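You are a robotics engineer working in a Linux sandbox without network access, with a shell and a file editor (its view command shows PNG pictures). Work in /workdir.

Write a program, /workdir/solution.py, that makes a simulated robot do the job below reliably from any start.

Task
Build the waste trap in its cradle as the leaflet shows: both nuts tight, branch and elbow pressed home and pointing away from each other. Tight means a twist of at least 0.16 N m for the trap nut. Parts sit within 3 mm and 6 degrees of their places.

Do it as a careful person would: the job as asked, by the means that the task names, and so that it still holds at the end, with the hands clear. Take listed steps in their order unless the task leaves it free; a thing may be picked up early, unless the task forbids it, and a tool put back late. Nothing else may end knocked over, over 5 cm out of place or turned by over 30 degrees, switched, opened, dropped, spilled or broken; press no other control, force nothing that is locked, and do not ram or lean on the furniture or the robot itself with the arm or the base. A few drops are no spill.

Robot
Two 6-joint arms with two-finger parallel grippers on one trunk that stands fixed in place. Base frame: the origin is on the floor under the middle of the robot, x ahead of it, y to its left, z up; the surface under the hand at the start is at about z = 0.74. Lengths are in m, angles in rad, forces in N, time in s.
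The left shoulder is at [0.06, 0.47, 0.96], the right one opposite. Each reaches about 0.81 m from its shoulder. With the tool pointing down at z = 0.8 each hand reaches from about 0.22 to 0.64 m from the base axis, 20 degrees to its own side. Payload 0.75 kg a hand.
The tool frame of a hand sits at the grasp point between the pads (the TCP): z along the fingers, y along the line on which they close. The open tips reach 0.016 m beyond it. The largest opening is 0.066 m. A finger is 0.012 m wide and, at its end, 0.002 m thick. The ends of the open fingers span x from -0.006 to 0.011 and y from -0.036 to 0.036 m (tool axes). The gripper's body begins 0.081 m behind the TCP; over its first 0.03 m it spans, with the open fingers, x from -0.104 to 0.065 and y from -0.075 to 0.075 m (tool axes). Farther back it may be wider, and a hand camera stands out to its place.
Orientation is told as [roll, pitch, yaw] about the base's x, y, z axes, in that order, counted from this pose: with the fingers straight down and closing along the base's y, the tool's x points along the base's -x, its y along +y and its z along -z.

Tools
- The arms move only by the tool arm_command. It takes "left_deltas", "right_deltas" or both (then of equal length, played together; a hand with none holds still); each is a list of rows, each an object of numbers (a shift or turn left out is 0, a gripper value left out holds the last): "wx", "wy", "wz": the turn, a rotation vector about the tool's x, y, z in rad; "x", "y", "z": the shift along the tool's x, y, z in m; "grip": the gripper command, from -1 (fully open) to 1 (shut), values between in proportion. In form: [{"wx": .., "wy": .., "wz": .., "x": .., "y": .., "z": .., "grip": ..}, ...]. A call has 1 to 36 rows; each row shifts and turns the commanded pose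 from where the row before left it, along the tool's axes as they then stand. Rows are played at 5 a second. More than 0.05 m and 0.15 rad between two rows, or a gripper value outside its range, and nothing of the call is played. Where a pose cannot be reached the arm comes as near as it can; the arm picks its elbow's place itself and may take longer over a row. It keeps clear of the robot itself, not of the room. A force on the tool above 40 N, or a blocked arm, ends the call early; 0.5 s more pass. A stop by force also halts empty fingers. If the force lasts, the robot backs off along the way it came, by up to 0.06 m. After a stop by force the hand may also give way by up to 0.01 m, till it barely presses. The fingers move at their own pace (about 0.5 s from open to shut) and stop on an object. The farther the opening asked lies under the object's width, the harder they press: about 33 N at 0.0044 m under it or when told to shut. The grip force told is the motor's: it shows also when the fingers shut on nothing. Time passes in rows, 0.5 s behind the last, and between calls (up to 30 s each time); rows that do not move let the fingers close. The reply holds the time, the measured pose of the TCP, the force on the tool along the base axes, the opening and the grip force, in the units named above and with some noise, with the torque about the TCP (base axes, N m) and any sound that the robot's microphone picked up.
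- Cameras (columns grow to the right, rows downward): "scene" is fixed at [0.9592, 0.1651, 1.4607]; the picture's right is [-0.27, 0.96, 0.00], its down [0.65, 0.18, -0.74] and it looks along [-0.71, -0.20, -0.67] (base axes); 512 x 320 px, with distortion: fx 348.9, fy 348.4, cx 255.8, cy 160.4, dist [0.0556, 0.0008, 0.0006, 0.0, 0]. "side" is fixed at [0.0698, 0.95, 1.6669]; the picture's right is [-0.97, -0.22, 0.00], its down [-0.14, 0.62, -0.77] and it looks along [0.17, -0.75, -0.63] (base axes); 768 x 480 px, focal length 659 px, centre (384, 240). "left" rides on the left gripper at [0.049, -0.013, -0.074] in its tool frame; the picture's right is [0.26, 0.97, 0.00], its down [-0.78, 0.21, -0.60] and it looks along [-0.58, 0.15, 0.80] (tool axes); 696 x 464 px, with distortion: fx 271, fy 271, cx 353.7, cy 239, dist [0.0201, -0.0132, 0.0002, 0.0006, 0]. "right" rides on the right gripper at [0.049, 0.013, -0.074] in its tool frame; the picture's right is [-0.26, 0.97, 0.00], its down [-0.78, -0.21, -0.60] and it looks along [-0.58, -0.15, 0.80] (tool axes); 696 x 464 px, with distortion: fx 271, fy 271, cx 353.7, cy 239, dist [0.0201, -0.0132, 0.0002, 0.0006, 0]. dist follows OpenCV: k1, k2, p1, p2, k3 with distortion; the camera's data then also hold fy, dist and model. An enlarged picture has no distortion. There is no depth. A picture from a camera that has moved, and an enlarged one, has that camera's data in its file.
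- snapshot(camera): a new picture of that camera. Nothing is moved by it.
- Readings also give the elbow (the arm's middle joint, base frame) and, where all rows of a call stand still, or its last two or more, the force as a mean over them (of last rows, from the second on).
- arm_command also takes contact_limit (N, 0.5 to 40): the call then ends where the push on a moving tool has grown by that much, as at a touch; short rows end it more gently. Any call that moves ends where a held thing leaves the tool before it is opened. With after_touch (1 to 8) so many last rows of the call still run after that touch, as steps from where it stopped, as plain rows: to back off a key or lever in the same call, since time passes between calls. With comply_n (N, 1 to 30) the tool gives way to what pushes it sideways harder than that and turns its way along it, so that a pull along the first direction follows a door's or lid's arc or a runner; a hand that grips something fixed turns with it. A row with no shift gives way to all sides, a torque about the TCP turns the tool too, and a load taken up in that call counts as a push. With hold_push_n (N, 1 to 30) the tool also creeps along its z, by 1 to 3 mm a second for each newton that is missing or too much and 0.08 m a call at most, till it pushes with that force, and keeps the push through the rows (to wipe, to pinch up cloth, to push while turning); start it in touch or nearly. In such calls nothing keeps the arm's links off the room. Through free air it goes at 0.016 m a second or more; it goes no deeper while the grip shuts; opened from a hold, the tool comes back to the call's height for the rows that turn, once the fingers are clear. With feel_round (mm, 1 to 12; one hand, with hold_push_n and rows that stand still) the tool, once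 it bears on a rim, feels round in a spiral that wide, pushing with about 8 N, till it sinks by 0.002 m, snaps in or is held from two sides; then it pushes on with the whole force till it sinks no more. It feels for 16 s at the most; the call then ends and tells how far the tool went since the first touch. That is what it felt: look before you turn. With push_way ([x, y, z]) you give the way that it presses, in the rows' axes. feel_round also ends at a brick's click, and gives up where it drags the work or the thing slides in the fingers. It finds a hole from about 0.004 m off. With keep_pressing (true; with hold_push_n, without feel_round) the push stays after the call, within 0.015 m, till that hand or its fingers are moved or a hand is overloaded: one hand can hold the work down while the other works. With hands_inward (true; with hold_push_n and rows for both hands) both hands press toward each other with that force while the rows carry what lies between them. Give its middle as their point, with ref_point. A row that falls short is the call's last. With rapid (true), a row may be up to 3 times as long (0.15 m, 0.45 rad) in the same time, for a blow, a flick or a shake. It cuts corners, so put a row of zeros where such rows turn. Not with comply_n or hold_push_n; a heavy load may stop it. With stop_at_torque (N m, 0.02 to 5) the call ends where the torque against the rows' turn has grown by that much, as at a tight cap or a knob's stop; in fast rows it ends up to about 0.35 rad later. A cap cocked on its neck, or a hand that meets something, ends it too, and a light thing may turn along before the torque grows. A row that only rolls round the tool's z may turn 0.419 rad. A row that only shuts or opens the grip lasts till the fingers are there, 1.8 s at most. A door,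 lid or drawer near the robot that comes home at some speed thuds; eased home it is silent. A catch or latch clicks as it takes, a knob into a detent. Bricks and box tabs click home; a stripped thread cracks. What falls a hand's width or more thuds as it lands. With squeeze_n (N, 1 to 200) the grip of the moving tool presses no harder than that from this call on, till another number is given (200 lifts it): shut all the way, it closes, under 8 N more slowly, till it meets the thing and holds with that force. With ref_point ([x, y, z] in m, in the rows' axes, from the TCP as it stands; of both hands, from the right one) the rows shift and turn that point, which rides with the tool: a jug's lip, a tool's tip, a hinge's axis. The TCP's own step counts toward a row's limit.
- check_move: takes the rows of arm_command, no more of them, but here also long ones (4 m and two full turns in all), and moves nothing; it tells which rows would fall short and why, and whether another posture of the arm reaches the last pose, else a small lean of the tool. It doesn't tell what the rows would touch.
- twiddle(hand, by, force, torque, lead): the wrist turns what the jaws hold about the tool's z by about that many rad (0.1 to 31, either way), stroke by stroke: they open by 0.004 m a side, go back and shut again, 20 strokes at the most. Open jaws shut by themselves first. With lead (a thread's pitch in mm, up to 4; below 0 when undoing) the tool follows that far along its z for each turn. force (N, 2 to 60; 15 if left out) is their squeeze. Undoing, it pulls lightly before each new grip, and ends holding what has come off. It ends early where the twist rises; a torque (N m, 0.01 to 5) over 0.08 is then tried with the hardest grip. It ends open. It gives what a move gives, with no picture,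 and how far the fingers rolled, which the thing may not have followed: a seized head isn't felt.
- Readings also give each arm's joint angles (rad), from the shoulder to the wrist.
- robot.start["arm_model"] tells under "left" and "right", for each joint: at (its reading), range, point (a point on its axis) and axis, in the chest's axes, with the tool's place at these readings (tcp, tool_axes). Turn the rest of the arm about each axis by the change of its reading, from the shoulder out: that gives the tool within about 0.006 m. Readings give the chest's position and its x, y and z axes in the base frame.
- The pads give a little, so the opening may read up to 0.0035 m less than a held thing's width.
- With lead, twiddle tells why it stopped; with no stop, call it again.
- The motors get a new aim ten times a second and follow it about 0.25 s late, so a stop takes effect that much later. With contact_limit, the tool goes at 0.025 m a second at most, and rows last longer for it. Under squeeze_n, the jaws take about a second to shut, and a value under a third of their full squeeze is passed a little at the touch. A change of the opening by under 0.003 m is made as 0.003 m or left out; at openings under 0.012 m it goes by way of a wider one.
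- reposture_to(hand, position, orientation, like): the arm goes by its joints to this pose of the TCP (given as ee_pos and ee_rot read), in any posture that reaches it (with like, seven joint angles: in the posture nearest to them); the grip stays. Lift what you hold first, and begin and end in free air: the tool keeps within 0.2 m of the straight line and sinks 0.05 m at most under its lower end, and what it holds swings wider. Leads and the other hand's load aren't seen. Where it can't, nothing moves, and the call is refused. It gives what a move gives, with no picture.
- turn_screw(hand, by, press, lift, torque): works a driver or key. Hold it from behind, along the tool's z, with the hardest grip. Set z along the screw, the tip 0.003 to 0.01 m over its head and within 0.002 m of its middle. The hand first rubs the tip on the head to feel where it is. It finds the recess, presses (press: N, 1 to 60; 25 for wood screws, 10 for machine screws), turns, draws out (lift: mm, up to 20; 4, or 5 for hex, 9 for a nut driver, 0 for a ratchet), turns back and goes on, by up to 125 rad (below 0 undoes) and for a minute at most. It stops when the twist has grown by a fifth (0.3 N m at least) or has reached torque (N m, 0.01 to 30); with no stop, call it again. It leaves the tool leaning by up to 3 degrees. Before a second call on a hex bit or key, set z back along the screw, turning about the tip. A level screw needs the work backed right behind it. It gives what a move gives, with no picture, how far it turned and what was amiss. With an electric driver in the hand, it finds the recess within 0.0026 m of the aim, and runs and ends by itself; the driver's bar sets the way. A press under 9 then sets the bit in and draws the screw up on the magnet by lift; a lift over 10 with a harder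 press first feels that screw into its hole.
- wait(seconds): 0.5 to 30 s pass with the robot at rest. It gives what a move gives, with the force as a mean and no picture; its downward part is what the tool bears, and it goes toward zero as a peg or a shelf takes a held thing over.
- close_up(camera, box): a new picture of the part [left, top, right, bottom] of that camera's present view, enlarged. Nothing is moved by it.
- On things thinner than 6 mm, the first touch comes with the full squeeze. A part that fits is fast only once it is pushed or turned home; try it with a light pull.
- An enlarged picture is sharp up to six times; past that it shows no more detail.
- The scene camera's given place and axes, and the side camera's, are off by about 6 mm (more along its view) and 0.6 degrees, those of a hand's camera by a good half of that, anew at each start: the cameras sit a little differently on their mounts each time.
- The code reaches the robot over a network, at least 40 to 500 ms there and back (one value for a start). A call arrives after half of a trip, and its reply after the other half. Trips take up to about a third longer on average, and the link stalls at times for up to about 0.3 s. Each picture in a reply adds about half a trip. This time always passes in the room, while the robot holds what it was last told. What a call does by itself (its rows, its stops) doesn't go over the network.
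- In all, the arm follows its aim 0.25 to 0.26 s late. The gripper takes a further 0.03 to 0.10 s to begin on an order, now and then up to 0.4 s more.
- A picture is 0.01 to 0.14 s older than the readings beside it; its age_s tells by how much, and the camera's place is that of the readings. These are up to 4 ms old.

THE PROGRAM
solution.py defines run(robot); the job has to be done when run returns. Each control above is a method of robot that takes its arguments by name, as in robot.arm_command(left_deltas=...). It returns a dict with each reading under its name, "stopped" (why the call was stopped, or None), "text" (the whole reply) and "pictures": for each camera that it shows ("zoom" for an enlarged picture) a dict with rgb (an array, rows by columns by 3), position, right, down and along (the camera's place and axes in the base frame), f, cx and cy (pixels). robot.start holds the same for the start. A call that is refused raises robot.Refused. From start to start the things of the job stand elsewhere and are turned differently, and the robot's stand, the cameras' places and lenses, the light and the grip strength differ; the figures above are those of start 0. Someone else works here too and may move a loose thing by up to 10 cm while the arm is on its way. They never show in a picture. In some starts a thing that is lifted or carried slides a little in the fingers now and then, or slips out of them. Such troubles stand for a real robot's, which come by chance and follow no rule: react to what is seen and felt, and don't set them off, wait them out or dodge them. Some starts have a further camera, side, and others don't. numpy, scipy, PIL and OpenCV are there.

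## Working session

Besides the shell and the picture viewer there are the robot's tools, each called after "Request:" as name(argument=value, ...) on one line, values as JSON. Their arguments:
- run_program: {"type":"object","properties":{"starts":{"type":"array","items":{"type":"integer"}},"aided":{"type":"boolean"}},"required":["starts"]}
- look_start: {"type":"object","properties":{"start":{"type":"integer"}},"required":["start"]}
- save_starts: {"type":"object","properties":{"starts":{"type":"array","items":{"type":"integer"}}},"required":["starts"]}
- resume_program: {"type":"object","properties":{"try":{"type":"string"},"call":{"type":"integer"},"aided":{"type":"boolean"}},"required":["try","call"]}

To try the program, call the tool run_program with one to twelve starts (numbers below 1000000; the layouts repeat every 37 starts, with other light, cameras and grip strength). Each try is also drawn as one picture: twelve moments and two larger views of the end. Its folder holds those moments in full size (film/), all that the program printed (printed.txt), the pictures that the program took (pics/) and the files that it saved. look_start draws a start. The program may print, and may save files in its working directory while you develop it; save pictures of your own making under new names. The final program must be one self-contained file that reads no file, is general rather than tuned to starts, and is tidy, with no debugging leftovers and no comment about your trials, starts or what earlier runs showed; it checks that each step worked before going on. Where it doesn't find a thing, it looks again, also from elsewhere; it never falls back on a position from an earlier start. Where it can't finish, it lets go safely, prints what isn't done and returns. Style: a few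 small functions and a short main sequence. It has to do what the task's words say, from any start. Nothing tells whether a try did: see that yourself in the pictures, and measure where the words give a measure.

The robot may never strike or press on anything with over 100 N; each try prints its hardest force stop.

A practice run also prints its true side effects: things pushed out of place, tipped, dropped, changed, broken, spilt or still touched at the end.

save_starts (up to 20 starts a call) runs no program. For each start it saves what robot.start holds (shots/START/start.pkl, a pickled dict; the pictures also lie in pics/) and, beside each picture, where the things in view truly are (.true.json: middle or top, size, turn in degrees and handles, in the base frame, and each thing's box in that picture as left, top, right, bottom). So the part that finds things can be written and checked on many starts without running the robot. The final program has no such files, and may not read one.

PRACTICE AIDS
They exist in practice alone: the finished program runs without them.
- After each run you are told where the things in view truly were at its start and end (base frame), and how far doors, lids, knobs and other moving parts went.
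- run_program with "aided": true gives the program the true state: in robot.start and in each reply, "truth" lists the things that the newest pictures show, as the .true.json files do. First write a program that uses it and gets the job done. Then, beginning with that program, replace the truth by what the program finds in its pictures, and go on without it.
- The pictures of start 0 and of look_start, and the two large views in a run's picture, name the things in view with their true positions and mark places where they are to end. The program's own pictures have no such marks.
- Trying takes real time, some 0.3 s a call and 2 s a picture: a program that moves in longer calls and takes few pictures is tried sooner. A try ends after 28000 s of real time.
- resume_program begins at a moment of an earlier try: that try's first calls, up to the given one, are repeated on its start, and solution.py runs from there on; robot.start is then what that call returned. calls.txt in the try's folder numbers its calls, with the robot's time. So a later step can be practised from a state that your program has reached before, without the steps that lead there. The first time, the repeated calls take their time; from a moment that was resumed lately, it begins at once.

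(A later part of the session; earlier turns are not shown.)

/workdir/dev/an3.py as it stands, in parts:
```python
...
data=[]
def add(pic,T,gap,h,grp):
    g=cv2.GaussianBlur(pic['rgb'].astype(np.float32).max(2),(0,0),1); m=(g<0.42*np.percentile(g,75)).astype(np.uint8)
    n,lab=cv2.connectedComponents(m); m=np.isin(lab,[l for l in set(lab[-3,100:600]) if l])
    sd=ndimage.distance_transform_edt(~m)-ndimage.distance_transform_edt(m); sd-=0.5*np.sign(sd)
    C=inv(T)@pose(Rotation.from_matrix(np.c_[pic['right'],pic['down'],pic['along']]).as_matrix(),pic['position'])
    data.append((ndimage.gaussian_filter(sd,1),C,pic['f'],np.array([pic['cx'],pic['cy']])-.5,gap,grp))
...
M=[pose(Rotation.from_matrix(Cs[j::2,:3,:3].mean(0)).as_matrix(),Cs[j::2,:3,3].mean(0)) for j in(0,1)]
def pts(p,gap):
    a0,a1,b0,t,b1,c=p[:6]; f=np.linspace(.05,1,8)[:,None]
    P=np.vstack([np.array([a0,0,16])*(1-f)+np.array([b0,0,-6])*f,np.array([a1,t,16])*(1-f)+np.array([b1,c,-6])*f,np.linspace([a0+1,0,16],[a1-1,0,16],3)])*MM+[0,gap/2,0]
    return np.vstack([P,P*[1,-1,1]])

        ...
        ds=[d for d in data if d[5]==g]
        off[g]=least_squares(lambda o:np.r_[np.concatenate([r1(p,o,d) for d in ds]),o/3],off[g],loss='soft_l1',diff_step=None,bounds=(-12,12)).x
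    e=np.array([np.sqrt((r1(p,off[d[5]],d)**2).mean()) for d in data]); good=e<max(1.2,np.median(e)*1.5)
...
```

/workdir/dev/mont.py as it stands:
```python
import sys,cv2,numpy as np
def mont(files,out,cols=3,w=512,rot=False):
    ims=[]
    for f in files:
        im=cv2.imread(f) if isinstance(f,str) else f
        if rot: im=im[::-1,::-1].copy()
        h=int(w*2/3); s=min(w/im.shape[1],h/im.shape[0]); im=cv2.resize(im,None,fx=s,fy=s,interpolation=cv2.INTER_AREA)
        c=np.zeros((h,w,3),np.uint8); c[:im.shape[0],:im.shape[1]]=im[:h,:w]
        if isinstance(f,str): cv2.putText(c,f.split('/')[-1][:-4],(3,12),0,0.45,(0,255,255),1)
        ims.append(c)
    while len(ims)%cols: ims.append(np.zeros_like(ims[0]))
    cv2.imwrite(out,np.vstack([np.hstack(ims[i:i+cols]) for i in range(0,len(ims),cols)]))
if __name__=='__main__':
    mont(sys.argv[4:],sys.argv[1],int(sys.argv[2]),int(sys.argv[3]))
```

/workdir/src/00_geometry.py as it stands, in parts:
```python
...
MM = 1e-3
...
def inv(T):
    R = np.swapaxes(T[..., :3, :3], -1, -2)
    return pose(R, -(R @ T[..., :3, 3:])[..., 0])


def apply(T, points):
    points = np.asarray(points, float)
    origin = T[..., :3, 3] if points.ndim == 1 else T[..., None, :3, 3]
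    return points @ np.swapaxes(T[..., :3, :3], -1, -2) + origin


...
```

```bash
cd /workdir; sed -i 's/o\/3\],off\[g\],loss/o\/3],off[g].clip(-8,8),loss/' dev/an3.py; python3 dev/an3.py | tail -5
```

```text
[-1.58  6.96 -5.4   3.18 12.69  9.35] m [-0.04  0.    0.08] mean [-0.09 -1.03 -0.29] [0.11 1.44 0.34] std [2.47 2.45 3.94] start0 [[-0.64 -0.79 -3.39]
 [-1.11 -0.6   5.43]]
[  0.57   0.68   0.82   1.09   1.3    1.96   3.77  99.86 103.56 105.1  108.87] [0.77 0.82 1.09 1.96 0.78 0.67 0.82 1.11 3.21 0.68]
[103.61 102.93 102.47 102.24 102.29 102.63 103.31 104.36 118.87 121.16 123.65 126.35 129.27 132.46 135.89 139.61 104.51 106.79 109.55  -3.01  -1.48  -0.17  -1.12  -1.39  -5.59  -5.53  -1.6   -0.73
  -0.64  -0.76  -0.48  -0.6   -0.53  -0.52  -0.46  -1.7   -4.23  -3.05]
```

```bash
cd /workdir; sed -i 's/set(lab\[-3,100:600\])/set(lab[-3])|set(lab[250:,3])|set(lab[250:,-4])/' dev/an3.py; cat >> dev/an3.py <<'E'
ims=[]
for i in (0,1,2,3,5,8,76,82):
    sd,C,f,c,gap,g=data[i]; Q=apply(inv(M[g%2]),pts(p,gap)-off[g]*MM); uv=f*Q[:,:2]/Q[:,2:]+c
    im=cv2.resize(cv2.cvtColor((np.clip(sd+1,0,2)*110).astype(np.uint8),cv2.COLOR_GRAY2BGR),None,fx=2,fy=2)
    for u in uv: cv2.circle(im,tuple((u*2+.5).astype(int)),2,(0,0,255),-1)
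    ims.append(im[280:680,400:1000])
from mont import mont; mont(ims,'pics/a.png',4,400)
E
python3 dev/an3.py | tail -4
```

```text
 [ 0.04 -0.58  4.76]]
[0.45 0.66 0.78 0.82 1.03 1.19 1.37 1.56 1.73 2.12 3.58] [0.78 0.82 1.05 1.92 0.81 0.66 0.8  1.09 3.22 0.66]
[-0.53 -0.66 -0.27 -0.13  0.18  0.47  0.69  1.05 -0.49 -0.51 -0.45 -0.81 -0.57 -0.4  -0.35 -0.32 -0.18 -0.06 -0.09  0.93  0.2   0.13 -0.07 -0.2  -0.31 -0.47 -0.69  0.06  0.14  0.17  0.26  0.26  0.28
  0.27  0.19  1.88  1.83  2.  ]
```

View /workdir/pics/a.png

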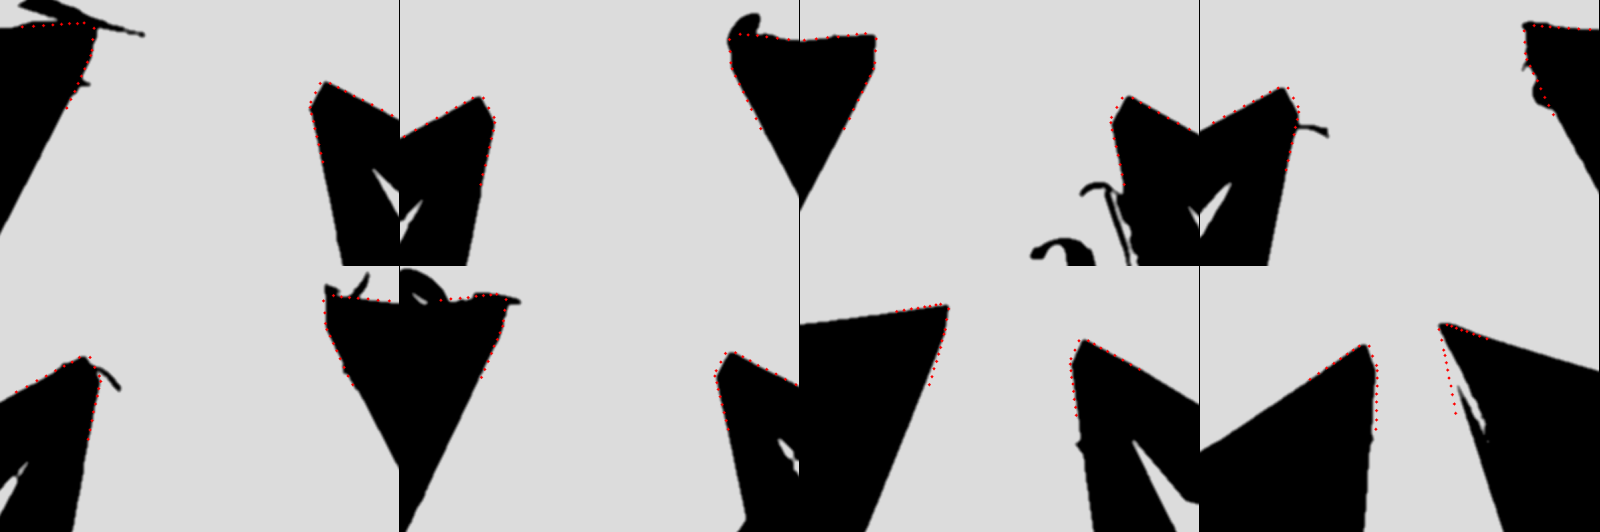

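```bash
cd /workdir && ls -la . src dev && cat src/00_geometry.py src/30_kinematics.py && cat dev/build.sh
```

```text
.:
total 44
drwxr-xr-x  8 agent agent 4096 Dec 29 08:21 .
drwxr-xr-x 22 root  root  4096 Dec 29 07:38 ..
drwxr-xr-x  2 agent agent 4096 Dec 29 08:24 dev
drwxr-xr-x  2 agent agent 4096 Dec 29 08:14 pics
drwxr-xr-x 11 agent agent 4096 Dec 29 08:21 runs
drwxr-xr-x 39 agent agent 4096 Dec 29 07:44 shots
-rw-r--r--  1 agent agent 6554 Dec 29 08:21 solution.py
drwxr-xr-x  2 agent agent 4096 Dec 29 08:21 src
drwxr-xr-x  3 agent agent 4096 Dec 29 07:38 start0

dev:
total 100
drwxr-xr-x 2 agent agent 4096 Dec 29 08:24 .
drwxr-xr-x 8 agent agent 4096 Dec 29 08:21 ..
-rw-r--r-- 1 agent agent  520 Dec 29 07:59 an1.py
-rw-r--r-- 1 agent agent 1256 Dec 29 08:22 an2.py
-rw-r--r-- 1 agent agent 3336 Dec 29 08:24 an3.py
-rw-r--r-- 1 agent agent 4343 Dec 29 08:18 autofit.py
-rwxr-xr-x 1 agent agent   57 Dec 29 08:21 build.sh
-rw-r--r-- 1 agent agent 2671 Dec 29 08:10 fitshape.py
-rw-r--r-- 1 agent agent 1679 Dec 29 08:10 glob0.py
-rw-r--r-- 1 agent agent 3234 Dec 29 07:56 lib0.py
-rw-r--r-- 1 agent agent  753 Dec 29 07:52 mont.py
-rw-r--r-- 1 agent agent 1562 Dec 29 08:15 pose2_bend.pkl
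-rw-r--r-- 1 agent agent 1242 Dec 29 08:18 pose2_branch.pkl
-rw-r--r-- 1 agent agent 1082 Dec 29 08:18 pose2_elbow.pkl
-rw-r--r-- 1 agent agent  922 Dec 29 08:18 pose2_nut.pkl
-rw-r--r-- 1 agent agent  602 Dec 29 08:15 pose2_pipe.pkl
-rw-r--r-- 1 agent agent  762 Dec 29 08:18 pose2_washer.pkl
-rw-r--r-- 1 agent agent 1242 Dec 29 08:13 pose_branch.pkl
-rw-r--r-- 1 agent agent 1082 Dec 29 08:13 pose_elbow.pkl
-rw-r--r-- 1 agent agent  938 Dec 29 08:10 shp0.py
-rw-r--r-- 1 agent agent 1935 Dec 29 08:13 spig.py
-rw-r--r-- 1 agent agent 6463 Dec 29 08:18 vis0.py
-rw-r--r-- 1 agent agent 1290 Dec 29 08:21 x_grip.py

src:
total 16
drwxr-xr-x 2 agent agent 4096 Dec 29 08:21 .
drwxr-xr-x 8 agent agent 4096 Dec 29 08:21 ..
-rw-r--r-- 1 agent agent 2465 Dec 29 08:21 00_geometry.py
-rw-r--r-- 1 agent agent 2799 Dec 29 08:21 30_kinematics.py
"""Builds the waste trap: pipes, washers, nuts, appliance branch and outlet elbow.

Every part is a dimensioned model that is fitted to the edges in the hand cameras' pictures.
A part is found, gripped in a way that also suits its seat, guided onto the seat by sight,
pushed or screwed home, and then looked at again before the next step begins.
"""
import functools

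import cv2
import numpy as np
from scipy import ndimage
from scipy.spatial.transform import Rotation

MM = 1e-3
DEG = np.pi / 180
X, Y, Z = np.eye(3)


class Trouble(Exception):
    """A step did not work out."""


# ---------------------------------------------------------------- geometry (poses are 4 x 4)

def unit(v):
    v = np.asarray(v, float)
    return v / (np.linalg.norm(v, axis=-1, keepdims=True) + 1e-12)


def pose(R=np.eye(3), p=(0, 0, 0)):
    R, p = np.asarray(R, float), np.asarray(p, float)
    T = np.zeros(np.broadcast_shapes(R.shape[:-2], p.shape[:-1]) + (4, 4))
    T[..., :3, :3], T[..., :3, 3], T[..., 3, 3] = R, p, 1
    return T


def shift(p):
    return pose(p=p)


def turn(axis, angle):
    """Pose turned about an axis through the origin; the angle may be an array."""
    K = np.cross(np.eye(3), unit(axis))
    angle = np.asarray(angle, float)[..., None, None]
    return pose(np.eye(3) + np.sin(angle) * K + (1 - np.cos(angle)) * K @ K)


def inv(T):
    R = np.swapaxes(T[..., :3, :3], -1, -2)
    return pose(R, -(R @ T[..., :3, 3:])[..., 0])


def apply(T, points):
    points = np.asarray(points, float)
    origin = T[..., :3, 3] if points.ndim == 1 else T[..., None, :3, 3]
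    return points @ np.swapaxes(T[..., :3, :3], -1, -2) + origin


def rotvec(T):
    return Rotation.from_matrix(T[..., :3, :3]).as_rotvec()


def about(point, T):
    """The turn T, made about a point instead of the origin."""
    return shift(point) @ T @ shift(-np.asarray(point))


def swing(a, b):
    """The smallest turn that takes direction a to direction b."""
    axis = np.cross(a, b)
    return turn(axis if np.linalg.norm(axis) > 1e-9 else np.cross(a, [.6, .8, .1]), angle_between(a, b))


def angle_between(a, b):
    return np.arctan2(np.linalg.norm(np.cross(a, b), axis=-1), (np.asarray(a) * b).sum(-1))


def wrap(angle):
    return (angle + np.pi) % (2 * np.pi) - np.pi


def box_distance(points, low, high):
    d = np.maximum(np.subtract(low, points), points - np.asarray(high))
    return np.linalg.norm(np.maximum(d, 0), axis=-1) + np.minimum(d.max(-1), 0)


# ---------------------------------------------------------------- kinematics

TOOL_DOWN = pose(np.diag([-1., 1., -1.]))
FLANGE = pose(np.c_[-Z, Y, X])
MOVING = [0, 1, 3, 4, 5, 6]


class Kinematics:
    """Joint angles are: swing, shoulder and elbow pitch, forearm roll, wrist pitch, tool roll."""

    def __init__(self, model, chest):
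        point = np.array(model["point"])[MOVING] + chest
        tool = pose(Rotation.from_matrix(np.transpose(model["tool_axes"])).as_matrix(), np.add(model["tcp"], chest))
        self.shoulder = point[1]
        self.upper, self.fore, self.hand = np.linalg.norm(np.diff([*point[[1, 2, 4]], tool[:3, 3]], axis=0), axis=1)
        q = self.solve(tool)[0]
        self.sign = np.sign((self.jacobian(q)[3:].T * np.array(model["axis"])[MOVING]).sum(1))
        self.zero = np.array(model["at"])[MOVING] - self.sign * q
        self.limits = np.sort((np.array(model["range"])[MOVING].T - self.zero) * self.sign, axis=0)

    def links(self, q):
        """Frames of the six joints and of the tool."""
        frames, T = [], shift(self.shoulder)
        for i, (axis, length) in enumerate(zip((Z, Y, Y, X, Y, X), (0, self.upper, self.fore, 0, 0, self.hand))):
            frames.append(T @ turn(axis, q[..., i]))
            T = frames[-1] @ shift(X * length)
        return frames + [T @ FLANGE]

    def tool(self, q):
        return self.links(q)[-1]

    def jacobian(self, q):
        *frames, tool = self.links(q)
        axes = np.array([T[:3, k] for T, k in zip(frames, (2, 1, 1, 0, 1, 0))])
        return np.c_[np.cross(axes, tool[:3, 3] - np.array(frames)[:, :3, 3]), axes].T

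    def solve(self, T):
        """Joint angles for tool poses, and how much reach the arm has to spare there."""
        w = T[..., :3, 3] - self.hand * T[..., :3, 2] - self.shoulder
        d = np.linalg.norm(w, axis=-1)
        elbow = np.arccos(np.clip((d * d - self.upper ** 2 - self.fore ** 2) / (2 * self.upper * self.fore), -1, 1))
        lift = np.arctan2(self.fore * np.sin(elbow), self.upper + self.fore * np.cos(elbow))
        heading, pitch = np.arctan2(w[..., 1], w[..., 0]), -np.arcsin(w[..., 2] / d) - lift
        W = inv(turn(Z, heading) @ turn(Y, pitch + elbow)) @ T @ inv(FLANGE)
        q = [heading, pitch, elbow, np.arctan2(W[..., 1, 0], -W[..., 2, 0]),
             np.arccos(np.clip(W[..., 0, 0], -1, 1)), np.arctan2(W[..., 0, 1], W[..., 0, 2])]
        return np.stack(q, -1), self.upper + self.fore - d

    def ease(self, T):
        """How freely the arm reaches tool poses: 0 at its limits, 1 and more with room to spare."""
        q, spare = self.solve(T)
        room = np.minimum(q - self.limits[0], self.limits[1] - q)
        return np.min([spare / .025, room[..., 1] / .1, room[..., 2:].min(-1) / .25, (q[..., 4] - .2) / .25], axis=0)

#!/bin/bash
cd /workdir; cat src/*.py "$@" > solution.py
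```

```bash
cd /workdir && cat dev/vis0.py && cat dev/glob0.py && cat dev/lib0.py
```

```text
import numpy as np, cv2, json
from scipy.spatial.transform import Rotation as Rot
MM=1e-3
def unit(v): 
    v=np.asarray(v,float); return v/np.linalg.norm(v,axis=-1,keepdims=True)
def frame(R=np.eye(3),p=(0,0,0)):
    T=np.eye(4);T[:3,:3]=R;T[:3,3]=p;return T
def inv(T): return frame(T[:3,:3].T,-T[:3,:3].T@T[:3,3])
def apply(T,P): return np.asarray(P)@T[:3,:3].T+T[:3,3]
def rot(v): return cv2.Rodrigues(np.asarray(v,float))[0]
def basis(z):
    z=unit(z); x=unit(np.cross([0,1.,0] if abs(z[1])<.9 else [1.,0,0],z)); return np.c_[x,np.cross(z,x),z]
class Shape:
    def __init__(s,lathes,grid=True):
        P,Tn,N,ID=[],[],[],[]; C=[]; s.lathes=lathes
        for li,(prof,o,a,crease) in enumerate(lathes):
            prof=np.array(prof,float)*MM; B=basis(a); o=np.array(o,float)*MM
            seg=np.roll(prof,-1,0)-prof; nrm=unit(seg[:,::-1]*[1,-1])
            for i,(r,h) in enumerate(prof):
                a0,a1=nrm[i-1],nrm[i]
                if crease and r>0 and a0[0]*a1[1]-a0[1]*a1[0]>0.45:
                    t=np.linspace(0,2*np.pi,int(r*2*np.pi/0.002),endpoint=False); e=np.c_[np.cos(t),np.sin(t),0*t]@B.T; n=unit(a0+a1)
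                    P.append(o+h*B[:,2]+r*e);Tn.append(np.cross(B[:,2],e));N.append(n[0]*e+n[1]*B[:,2]); ID+= [li*100+i]*len(t)
                L=np.linalg.norm(seg[i])
                if a1[0]>0.8 and L>0.0018:
                    k=max(1,int(L/0.002))
                    for f in (np.arange(k)+.5)/k:
                        q=prof[i]+f*seg[i]; C.append(np.r_[o+q[1]*B[:,2],B[:,2],q[0],a1,li*100+50+i])
        s.P,s.T,s.N,s.ID=np.vstack(P),np.vstack(Tn),np.vstack(N),np.array(ID); s.C=np.array(C)
        w=s.C[:,6:7]*np.sqrt(np.maximum(1-s.C[:,3:6]**2,0)); ext=np.vstack([s.P,s.C[:,:3]+w,s.C[:,:3]-w])
        s.lo=ext.min(0)-0.003; s.hi=ext.max(0)+0.003
        if grid:
            G=np.stack(np.meshgrid(*[np.arange(l,h,MM) for l,h in zip(s.lo,s.hi)],indexing='ij'),-1).astype(np.float32)/MM
            s.solid=np.zeros(G.shape[:3],bool)
            for prof,o,a,_ in lathes:
                m=np.zeros((1100,300),np.uint8); cv2.fillPoly(m,[np.round((np.array(prof)+[0,100])*4).astype(np.int32)],1)
                d=G-np.float32(o); h=d@np.float32(unit(a)); r=np.sqrt(np.maximum((d*d).sum(-1)-h*h,0))
                s.solid|=m[np.clip(np.rint((h+100)*4).astype(int),0,1099),np.clip(np.rint(r*4).astype(int),0,299)]>0
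            s.solid[[0,-1]]=0;s.solid[:,[0,-1]]=0;s.solid[:,:,[0,-1]]=0
    def edges(s,eye):
        c,a,r,nr,nh=s.C[:,:3],s.C[:,3:6],s.C[:,6],s.C[:,7],s.C[:,8]
        d=eye-c; h=(d*a).sum(1); u=d-h[:,None]*a; L=np.linalg.norm(u,axis=1)+1e-9; u/=L[:,None]
        cs=(r*nr-h*nh)/(nr*L); ok=np.abs(cs)<0.97; sn=np.sqrt(np.maximum(1-cs*cs,0))
        P,T,N,ID=[s.P],[s.T],[s.N],[s.ID]
        for sg in(1,-1):
            e=cs[:,None]*u+sg*sn[:,None]*np.cross(a,u)
            P.append((c+r[:,None]*e)[ok]);T.append((nr[:,None]*a-nh[:,None]*e)[ok]);N.append((nr[:,None]*e+nh[:,None]*a)[ok]);ID.append(s.C[ok,9].astype(int))
        return np.vstack(P),np.vstack(T),np.vstack(N),np.concatenate(ID)
    def hides(s,P,eye):
        d=unit(eye-P); mid=(s.lo+s.hi)/2; rad=np.linalg.norm(s.hi-mid)
        t=np.maximum(((mid-P)*d).sum(1)-rad,0)[:,None]+np.arange(0,2*rad,0.0015)
        idx=np.rint((P[:,None]+t[...,None]*d[:,None]-s.lo)/MM).astype(int)
        idx=np.clip(idx,0,np.array(s.solid.shape)-1)
        return s.solid[idx[...,0],idx[...,1],idx[...,2]].any(1)
class View:
    def __init__(s,pic):
        s.rgb=pic['rgb']; s.f=pic['f']; s.c=np.array([pic['cx'],pic['cy']],float)-0.5
        s.T=frame(Rot.from_matrix(np.c_[pic['right'],pic['down'],pic['along']]).as_matrix(),pic['position'])
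        L=cv2.GaussianBlur(s.rgb.astype(np.float32),(0,0),1.2)
        F=np.dstack([L.mean(2),1.2*(L[...,2]-L[...,1]),1.2*(L[...,1]-L[...,0])])
        lum=cv2.GaussianBlur(cv2.dilate(F[...,0],np.ones((11,11))),(0,0),2)+10
        g=cv2.Sobel(F,-1,1,0)/8+1j*cv2.Sobel(F,-1,0,1)/8
        Z=(g*g).sum(2)/lum**2; s.Z=cv2.GaussianBlur(np.dstack([Z.real,Z.imag]).astype(np.float32),(0,0),0.8)
    def project(s,P):
        Q=apply(inv(s.T),P); return s.f*Q[...,:2]/Q[...,2:]+s.c
    def ray(s,uv): return unit(s.T[:3,:3]@np.r_[(np.array(uv)-s.c)/s.f,1])
def load(path):
    p=json.load(open(path[:-4]+'.json')); p['rgb']=cv2.imread(path)[...,::-1].copy(); return p
def visible(shape,T,view,others=()):
    eye=apply(inv(T),view.T[:3,3]); P,Tn,N,ID=shape.edges(eye)
    ok=~shape.hides(P+0.0011*N,eye)
    for sh,To in others:
        X=inv(To)@T; ok&=~sh.hides(apply(X,P+0.0011*N),apply(X,eye))
    uv=view.project(apply(T,P)); H,W=view.rgb.shape[:2]
    ok&=(uv>3).all(1)&(uv<[W-4,H-4]).all(1)
    return P[ok],Tn[ok],ID[ok]
def search(view,Pw,Tw,sig):
    uv=view.project(Pw); t=unit(view.project(Pw+1e-4*Tw)-uv); n=t[:,::-1]*[1,-1]
    o=np.linspace(-3*sig,3*sig,max(13,int(6*sig)|1)); S=(uv[:,None]+o[None,:,None]*n[:,None]).astype(np.float32)
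    Z=cv2.remap(view.Z,S[...,0],S[...,1],cv2.INTER_LINEAR)
    g=np.sqrt(np.maximum(Z[...,0]*(n[:,0]**2-n[:,1]**2)[:,None]+Z[...,1]*(2*n[:,0]*n[:,1])[:,None],0))
    a,b,c=g[:,:-2],g[:,1:-1],g[:,2:]
    peak=(b>=a)&(b>c); pos=o[1:-1]+(o[1]-o[0])*0.5*(a-c)/np.minimum(a-2*b+c,-1e-9)
    w=np.where(peak,b*b/(b*b+0.012**2)*np.exp(-0.5*(np.where(peak,pos,0)/sig)**2),0); pos=np.where(peak,pos,0)
    k=w.argmax(1); i=np.arange(len(k))
    return uv,n,pos[i,k],w[i,k]
def fit(view,shape,T,sigs=(12,8,5,3,2,1.5),prior=(0.02,0.3),others=(),its=3):
    T0=T.copy(); mid=(shape.lo+shape.hi)/2; W=np.diag(1/np.r_[[prior[0]]*3,[prior[1]]*3]**2)
    for sig in sigs:
        P,Tn,ID=visible(shape,T,view,others)
        for _ in range(its):
            Pw=apply(T,P); uv,n,d,w=search(view,Pw,Tn@T[:3,:3].T,sig)
            Q=apply(inv(view.T),Pw); g=np.c_[n,-(n*Q[:,:2]).sum(1)/Q[:,2]]*(view.f/Q[:,2:])@view.T[:3,:3].T
            c=apply(T,mid); J=np.c_[g,np.cross(Pw-c,g)]; ww=w/(sig*sig*4)
            e=np.r_[apply(T0,mid)-c,Rot.from_matrix(T0[:3,:3]@T[:3,:3].T).as_rotvec()]
            x=np.linalg.solve((J.T*ww)@J+W,(J.T*ww)@d+W@e)
            R=rot(x[3:]); T=frame(R,c+x[:3]-R@c)@T
    return T,w.mean()
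def draw(view,items,scale=1,others=()):
    im=cv2.resize(view.rgb[...,::-1].copy(),None,fx=scale,fy=scale,interpolation=cv2.INTER_CUBIC)
    for sh,T in items:
        P,Tn,ID=visible(sh,T,view,others)
        for u in (view.project(apply(T,P))+.5)*scale-.5: cv2.circle(im,tuple(np.rint(u*16).astype(int)),12,(0,255,0),-1,cv2.LINE_AA,4)
    return im
from vis0 import *
def fib(n):
    i=np.arange(n)+.5; z=1-2*i/n; t=np.pi*(1+5**.5)*i; r=np.sqrt(1-z*z); return np.c_[r*np.cos(t),r*np.sin(t),z]
def gsearch(view,shape,mid_w,span=0.025,top=12,nd=110,nr=24):
    mid=(shape.lo+shape.hi)/2; eye=view.T[:3,3]; dist=np.linalg.norm(mid_w-eye); ppm=view.f/(apply(inv(view.T),mid_w)[2])
    k=ppm*0.0015  # px per cell
    Zc=view.Z[...,0]+1j*view.Z[...,1]; Zn=Zc/(np.abs(Zc)+0.015**2)
    Zs=cv2.GaussianBlur(np.dstack([Zn.real,Zn.imag]).astype(np.float32),(0,0),k)
    Zs=cv2.resize(Zs,None,fx=1/k,fy=1/k,interpolation=cv2.INTER_LINEAR); m=int(span/0.0015); pad=m+60
    Zs=np.pad(Zs,((pad,pad),(pad,pad),(0,0)))
    out=[]; Bw=basis(eye-mid_w)
    for d in fib(nd):
        e=mid+d*dist; P,Tn,N,_=shape.edges(e); ok=~shape.hides(P+0.0011*N,e); P,Tn=P[ok][::2],Tn[ok][::2]
        for a in np.arange(nr)*2*np.pi/nr:
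            R=Bw@rot([0,0,a])@basis(d).T; T=frame(R,mid_w-R@mid)
            Pw=apply(T,P); uv=view.project(Pw); t=view.project(Pw+1e-4*Tn@R.T)-uv; L=np.linalg.norm(t,axis=1); t/=L[:,None]; L/=L.max()
            ij=np.rint((uv+.5)/k-.5).astype(int)+pad; lo=ij.min(0); hi=ij.max(0)+1
            K=np.zeros((hi[1]-lo[1],hi[0]-lo[0],2),np.float32)
            np.add.at(K,(ij[:,1]-lo[1],ij[:,0]-lo[0]),-L[:,None]*np.c_[t[:,0]**2-t[:,1]**2,2*t[:,0]*t[:,1]])
            S=cv2.matchTemplate(Zs[lo[1]-m:hi[1]+m,lo[0]-m:hi[0]+m],K,cv2.TM_CCORR)
            _,v,_,loc=cv2.minMaxLoc(S); sh=(np.array(loc)-m)*0.0015
            out.append((v/L.sum()**.7,frame(p=view.T[:3,:2]@sh)@T))
    out.sort(key=lambda o:-o[0])
    res=[fit(view,shape,T,prior=(0.01,0.3)) for _,T in out[:top]]
    res.sort(key=lambda r:-r[1]); return res
import numpy as np, pickle, json, time
from scipy.spatial.transform import Rotation as Rot
R0=np.diag([-1.,1,-1])
np.set_printoptions(precision=4,suppress=True,linewidth=200)
def pose(r,h):
    return np.array(r[h+'_ee_pos']), Rot.from_euler('xyz',r[h+'_ee_rot']).as_matrix()@R0
def rpy(r,p,y): return Rot.from_euler('xyz',[r,p,y],degrees=True).as_matrix()@R0
def rows_between(p0,Ra,p1,Rb,step=0.03,turn=0.12,nmin=1):
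    w=Rot.from_matrix(Ra.T@Rb).as_rotvec()
    n=max(nmin,int(np.ceil(max(np.linalg.norm(p1-p0)/step,np.linalg.norm(w)/turn))))
    rows=[];R=Ra
    for i in range(n):
        d=R.T@(p1-p0)/n
        rows.append(dict(x=d[0],y=d[1],z=d[2],wx=w[0]/n,wy=w[1]/n,wz=w[2]/n))
        R=R@Rot.from_rotvec(w/n).as_matrix()
    return [{k:float(v) for k,v in r.items()} for r in rows]
class Dev:
    def __init__(s,robot):
        s.robot=robot; s.r=robot.start; s.cmd={h:pose(s.r,h) for h in('left','right')}; s.n=0
    def go(s,h,p,R,**k):
        p=np.array(p,float)
        rows=rows_between(*s.cmd[h],p,R,step=k.pop('step',0.03))
        while rows:
            s.r=s.robot.arm_command(**{h+'_deltas':rows[:36]},**k); rows=rows[36:]
        s.cmd[h]=(p,R)
        q,Q=pose(s.r,h)
        print(h,'t',s.r['t'],'err',q-p,np.degrees(Rot.from_matrix(Q@R.T).as_rotvec()).round(1),s.r['stopped'],'F',s.r[h+'_contact_force'])
        return s.r
    def zoom_at(s,cam,P,half,tag=''):
        pic=s.robot.snapshot(camera=cam)['pictures'][cam]
        u,v,z=proj(pic,P); w=half*pic['f']/z
        H,W=pic['rgb'].shape[:2]
        box=[max(0,u-w*W/H),max(0,v-w),min(W,u+w*W/H),min(H,v+w)]
        r=s.robot.close_up(camera=cam,box=[int(b) for b in box])
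        return r
def proj(pic,P):
    d=np.array(P)-pic['position']; z=d@pic['along']
    return pic['cx']+pic['f']*(d@pic['right'])/z, pic['cy']+pic['f']*(d@pic['down'])/z, z
def hat(v): return np.array([[0,-v[2],v[1]],[v[2],0,-v[0]],[-v[1],v[0],0]])
def rod(a,t):
    K=hat(a); return np.eye(3)+np.sin(t)*K+(1-np.cos(t))*K@K
class Kin:
    def __init__(s,m,chest=(0,0,0.96)):
        k=[0,1,3,4,5,6]
        s.at=np.array(m['at'])[k]; s.P=np.array(m['point'])[k]+chest; s.A=np.array(m['axis'])[k]; s.A/=np.linalg.norm(s.A,axis=1)[:,None]
        s.lim=np.array(m['range'])[k]; s.tcp=np.array(m['tcp'])+chest; s.R=Rot.from_matrix(np.array(m['tool_axes']).T).as_matrix()
    def fk(s,q,jac=False):
        R=np.eye(3);t=np.zeros(3);P=[];A=[]
        for i in range(6):
            P.append(R@s.P[i]+t);A.append(R@s.A[i])
            Ri=rod(s.A[i],q[i]-s.at[i]); t=t+R@(s.P[i]-Ri@s.P[i]); R=R@Ri
        p=R@s.tcp+t; R=R@s.R
        if not jac: return p,R
        P=np.array(P);A=np.array(A)
        return p,R,np.vstack([np.cross(A,p-P).T,A.T])
    def ik(s,p,R,q):
        q=np.array(q,float)
        for i in range(50):
            a,B,J=s.fk(q,True)
            e=np.r_[p-a,Rot.from_matrix(R@B.T).as_rotvec()]
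            if np.linalg.norm(e)<1e-7: break
            d=np.linalg.solve(J.T@J+1e-6*np.eye(6),J.T@e); q+=d*min(1,0.3/np.abs(d).max())
        return q
def joints(r,h): return np.array(r[h+'_joint angles'])[[0,1,3,4,5,6]]
def outward(h,p,tilt,dyaw=0):
    yaw=np.degrees(np.arctan2(p[1]-(0.47 if h=='left' else -0.47),p[0]-0.06))
    return rpy(0,-tilt,yaw+dyaw)
```

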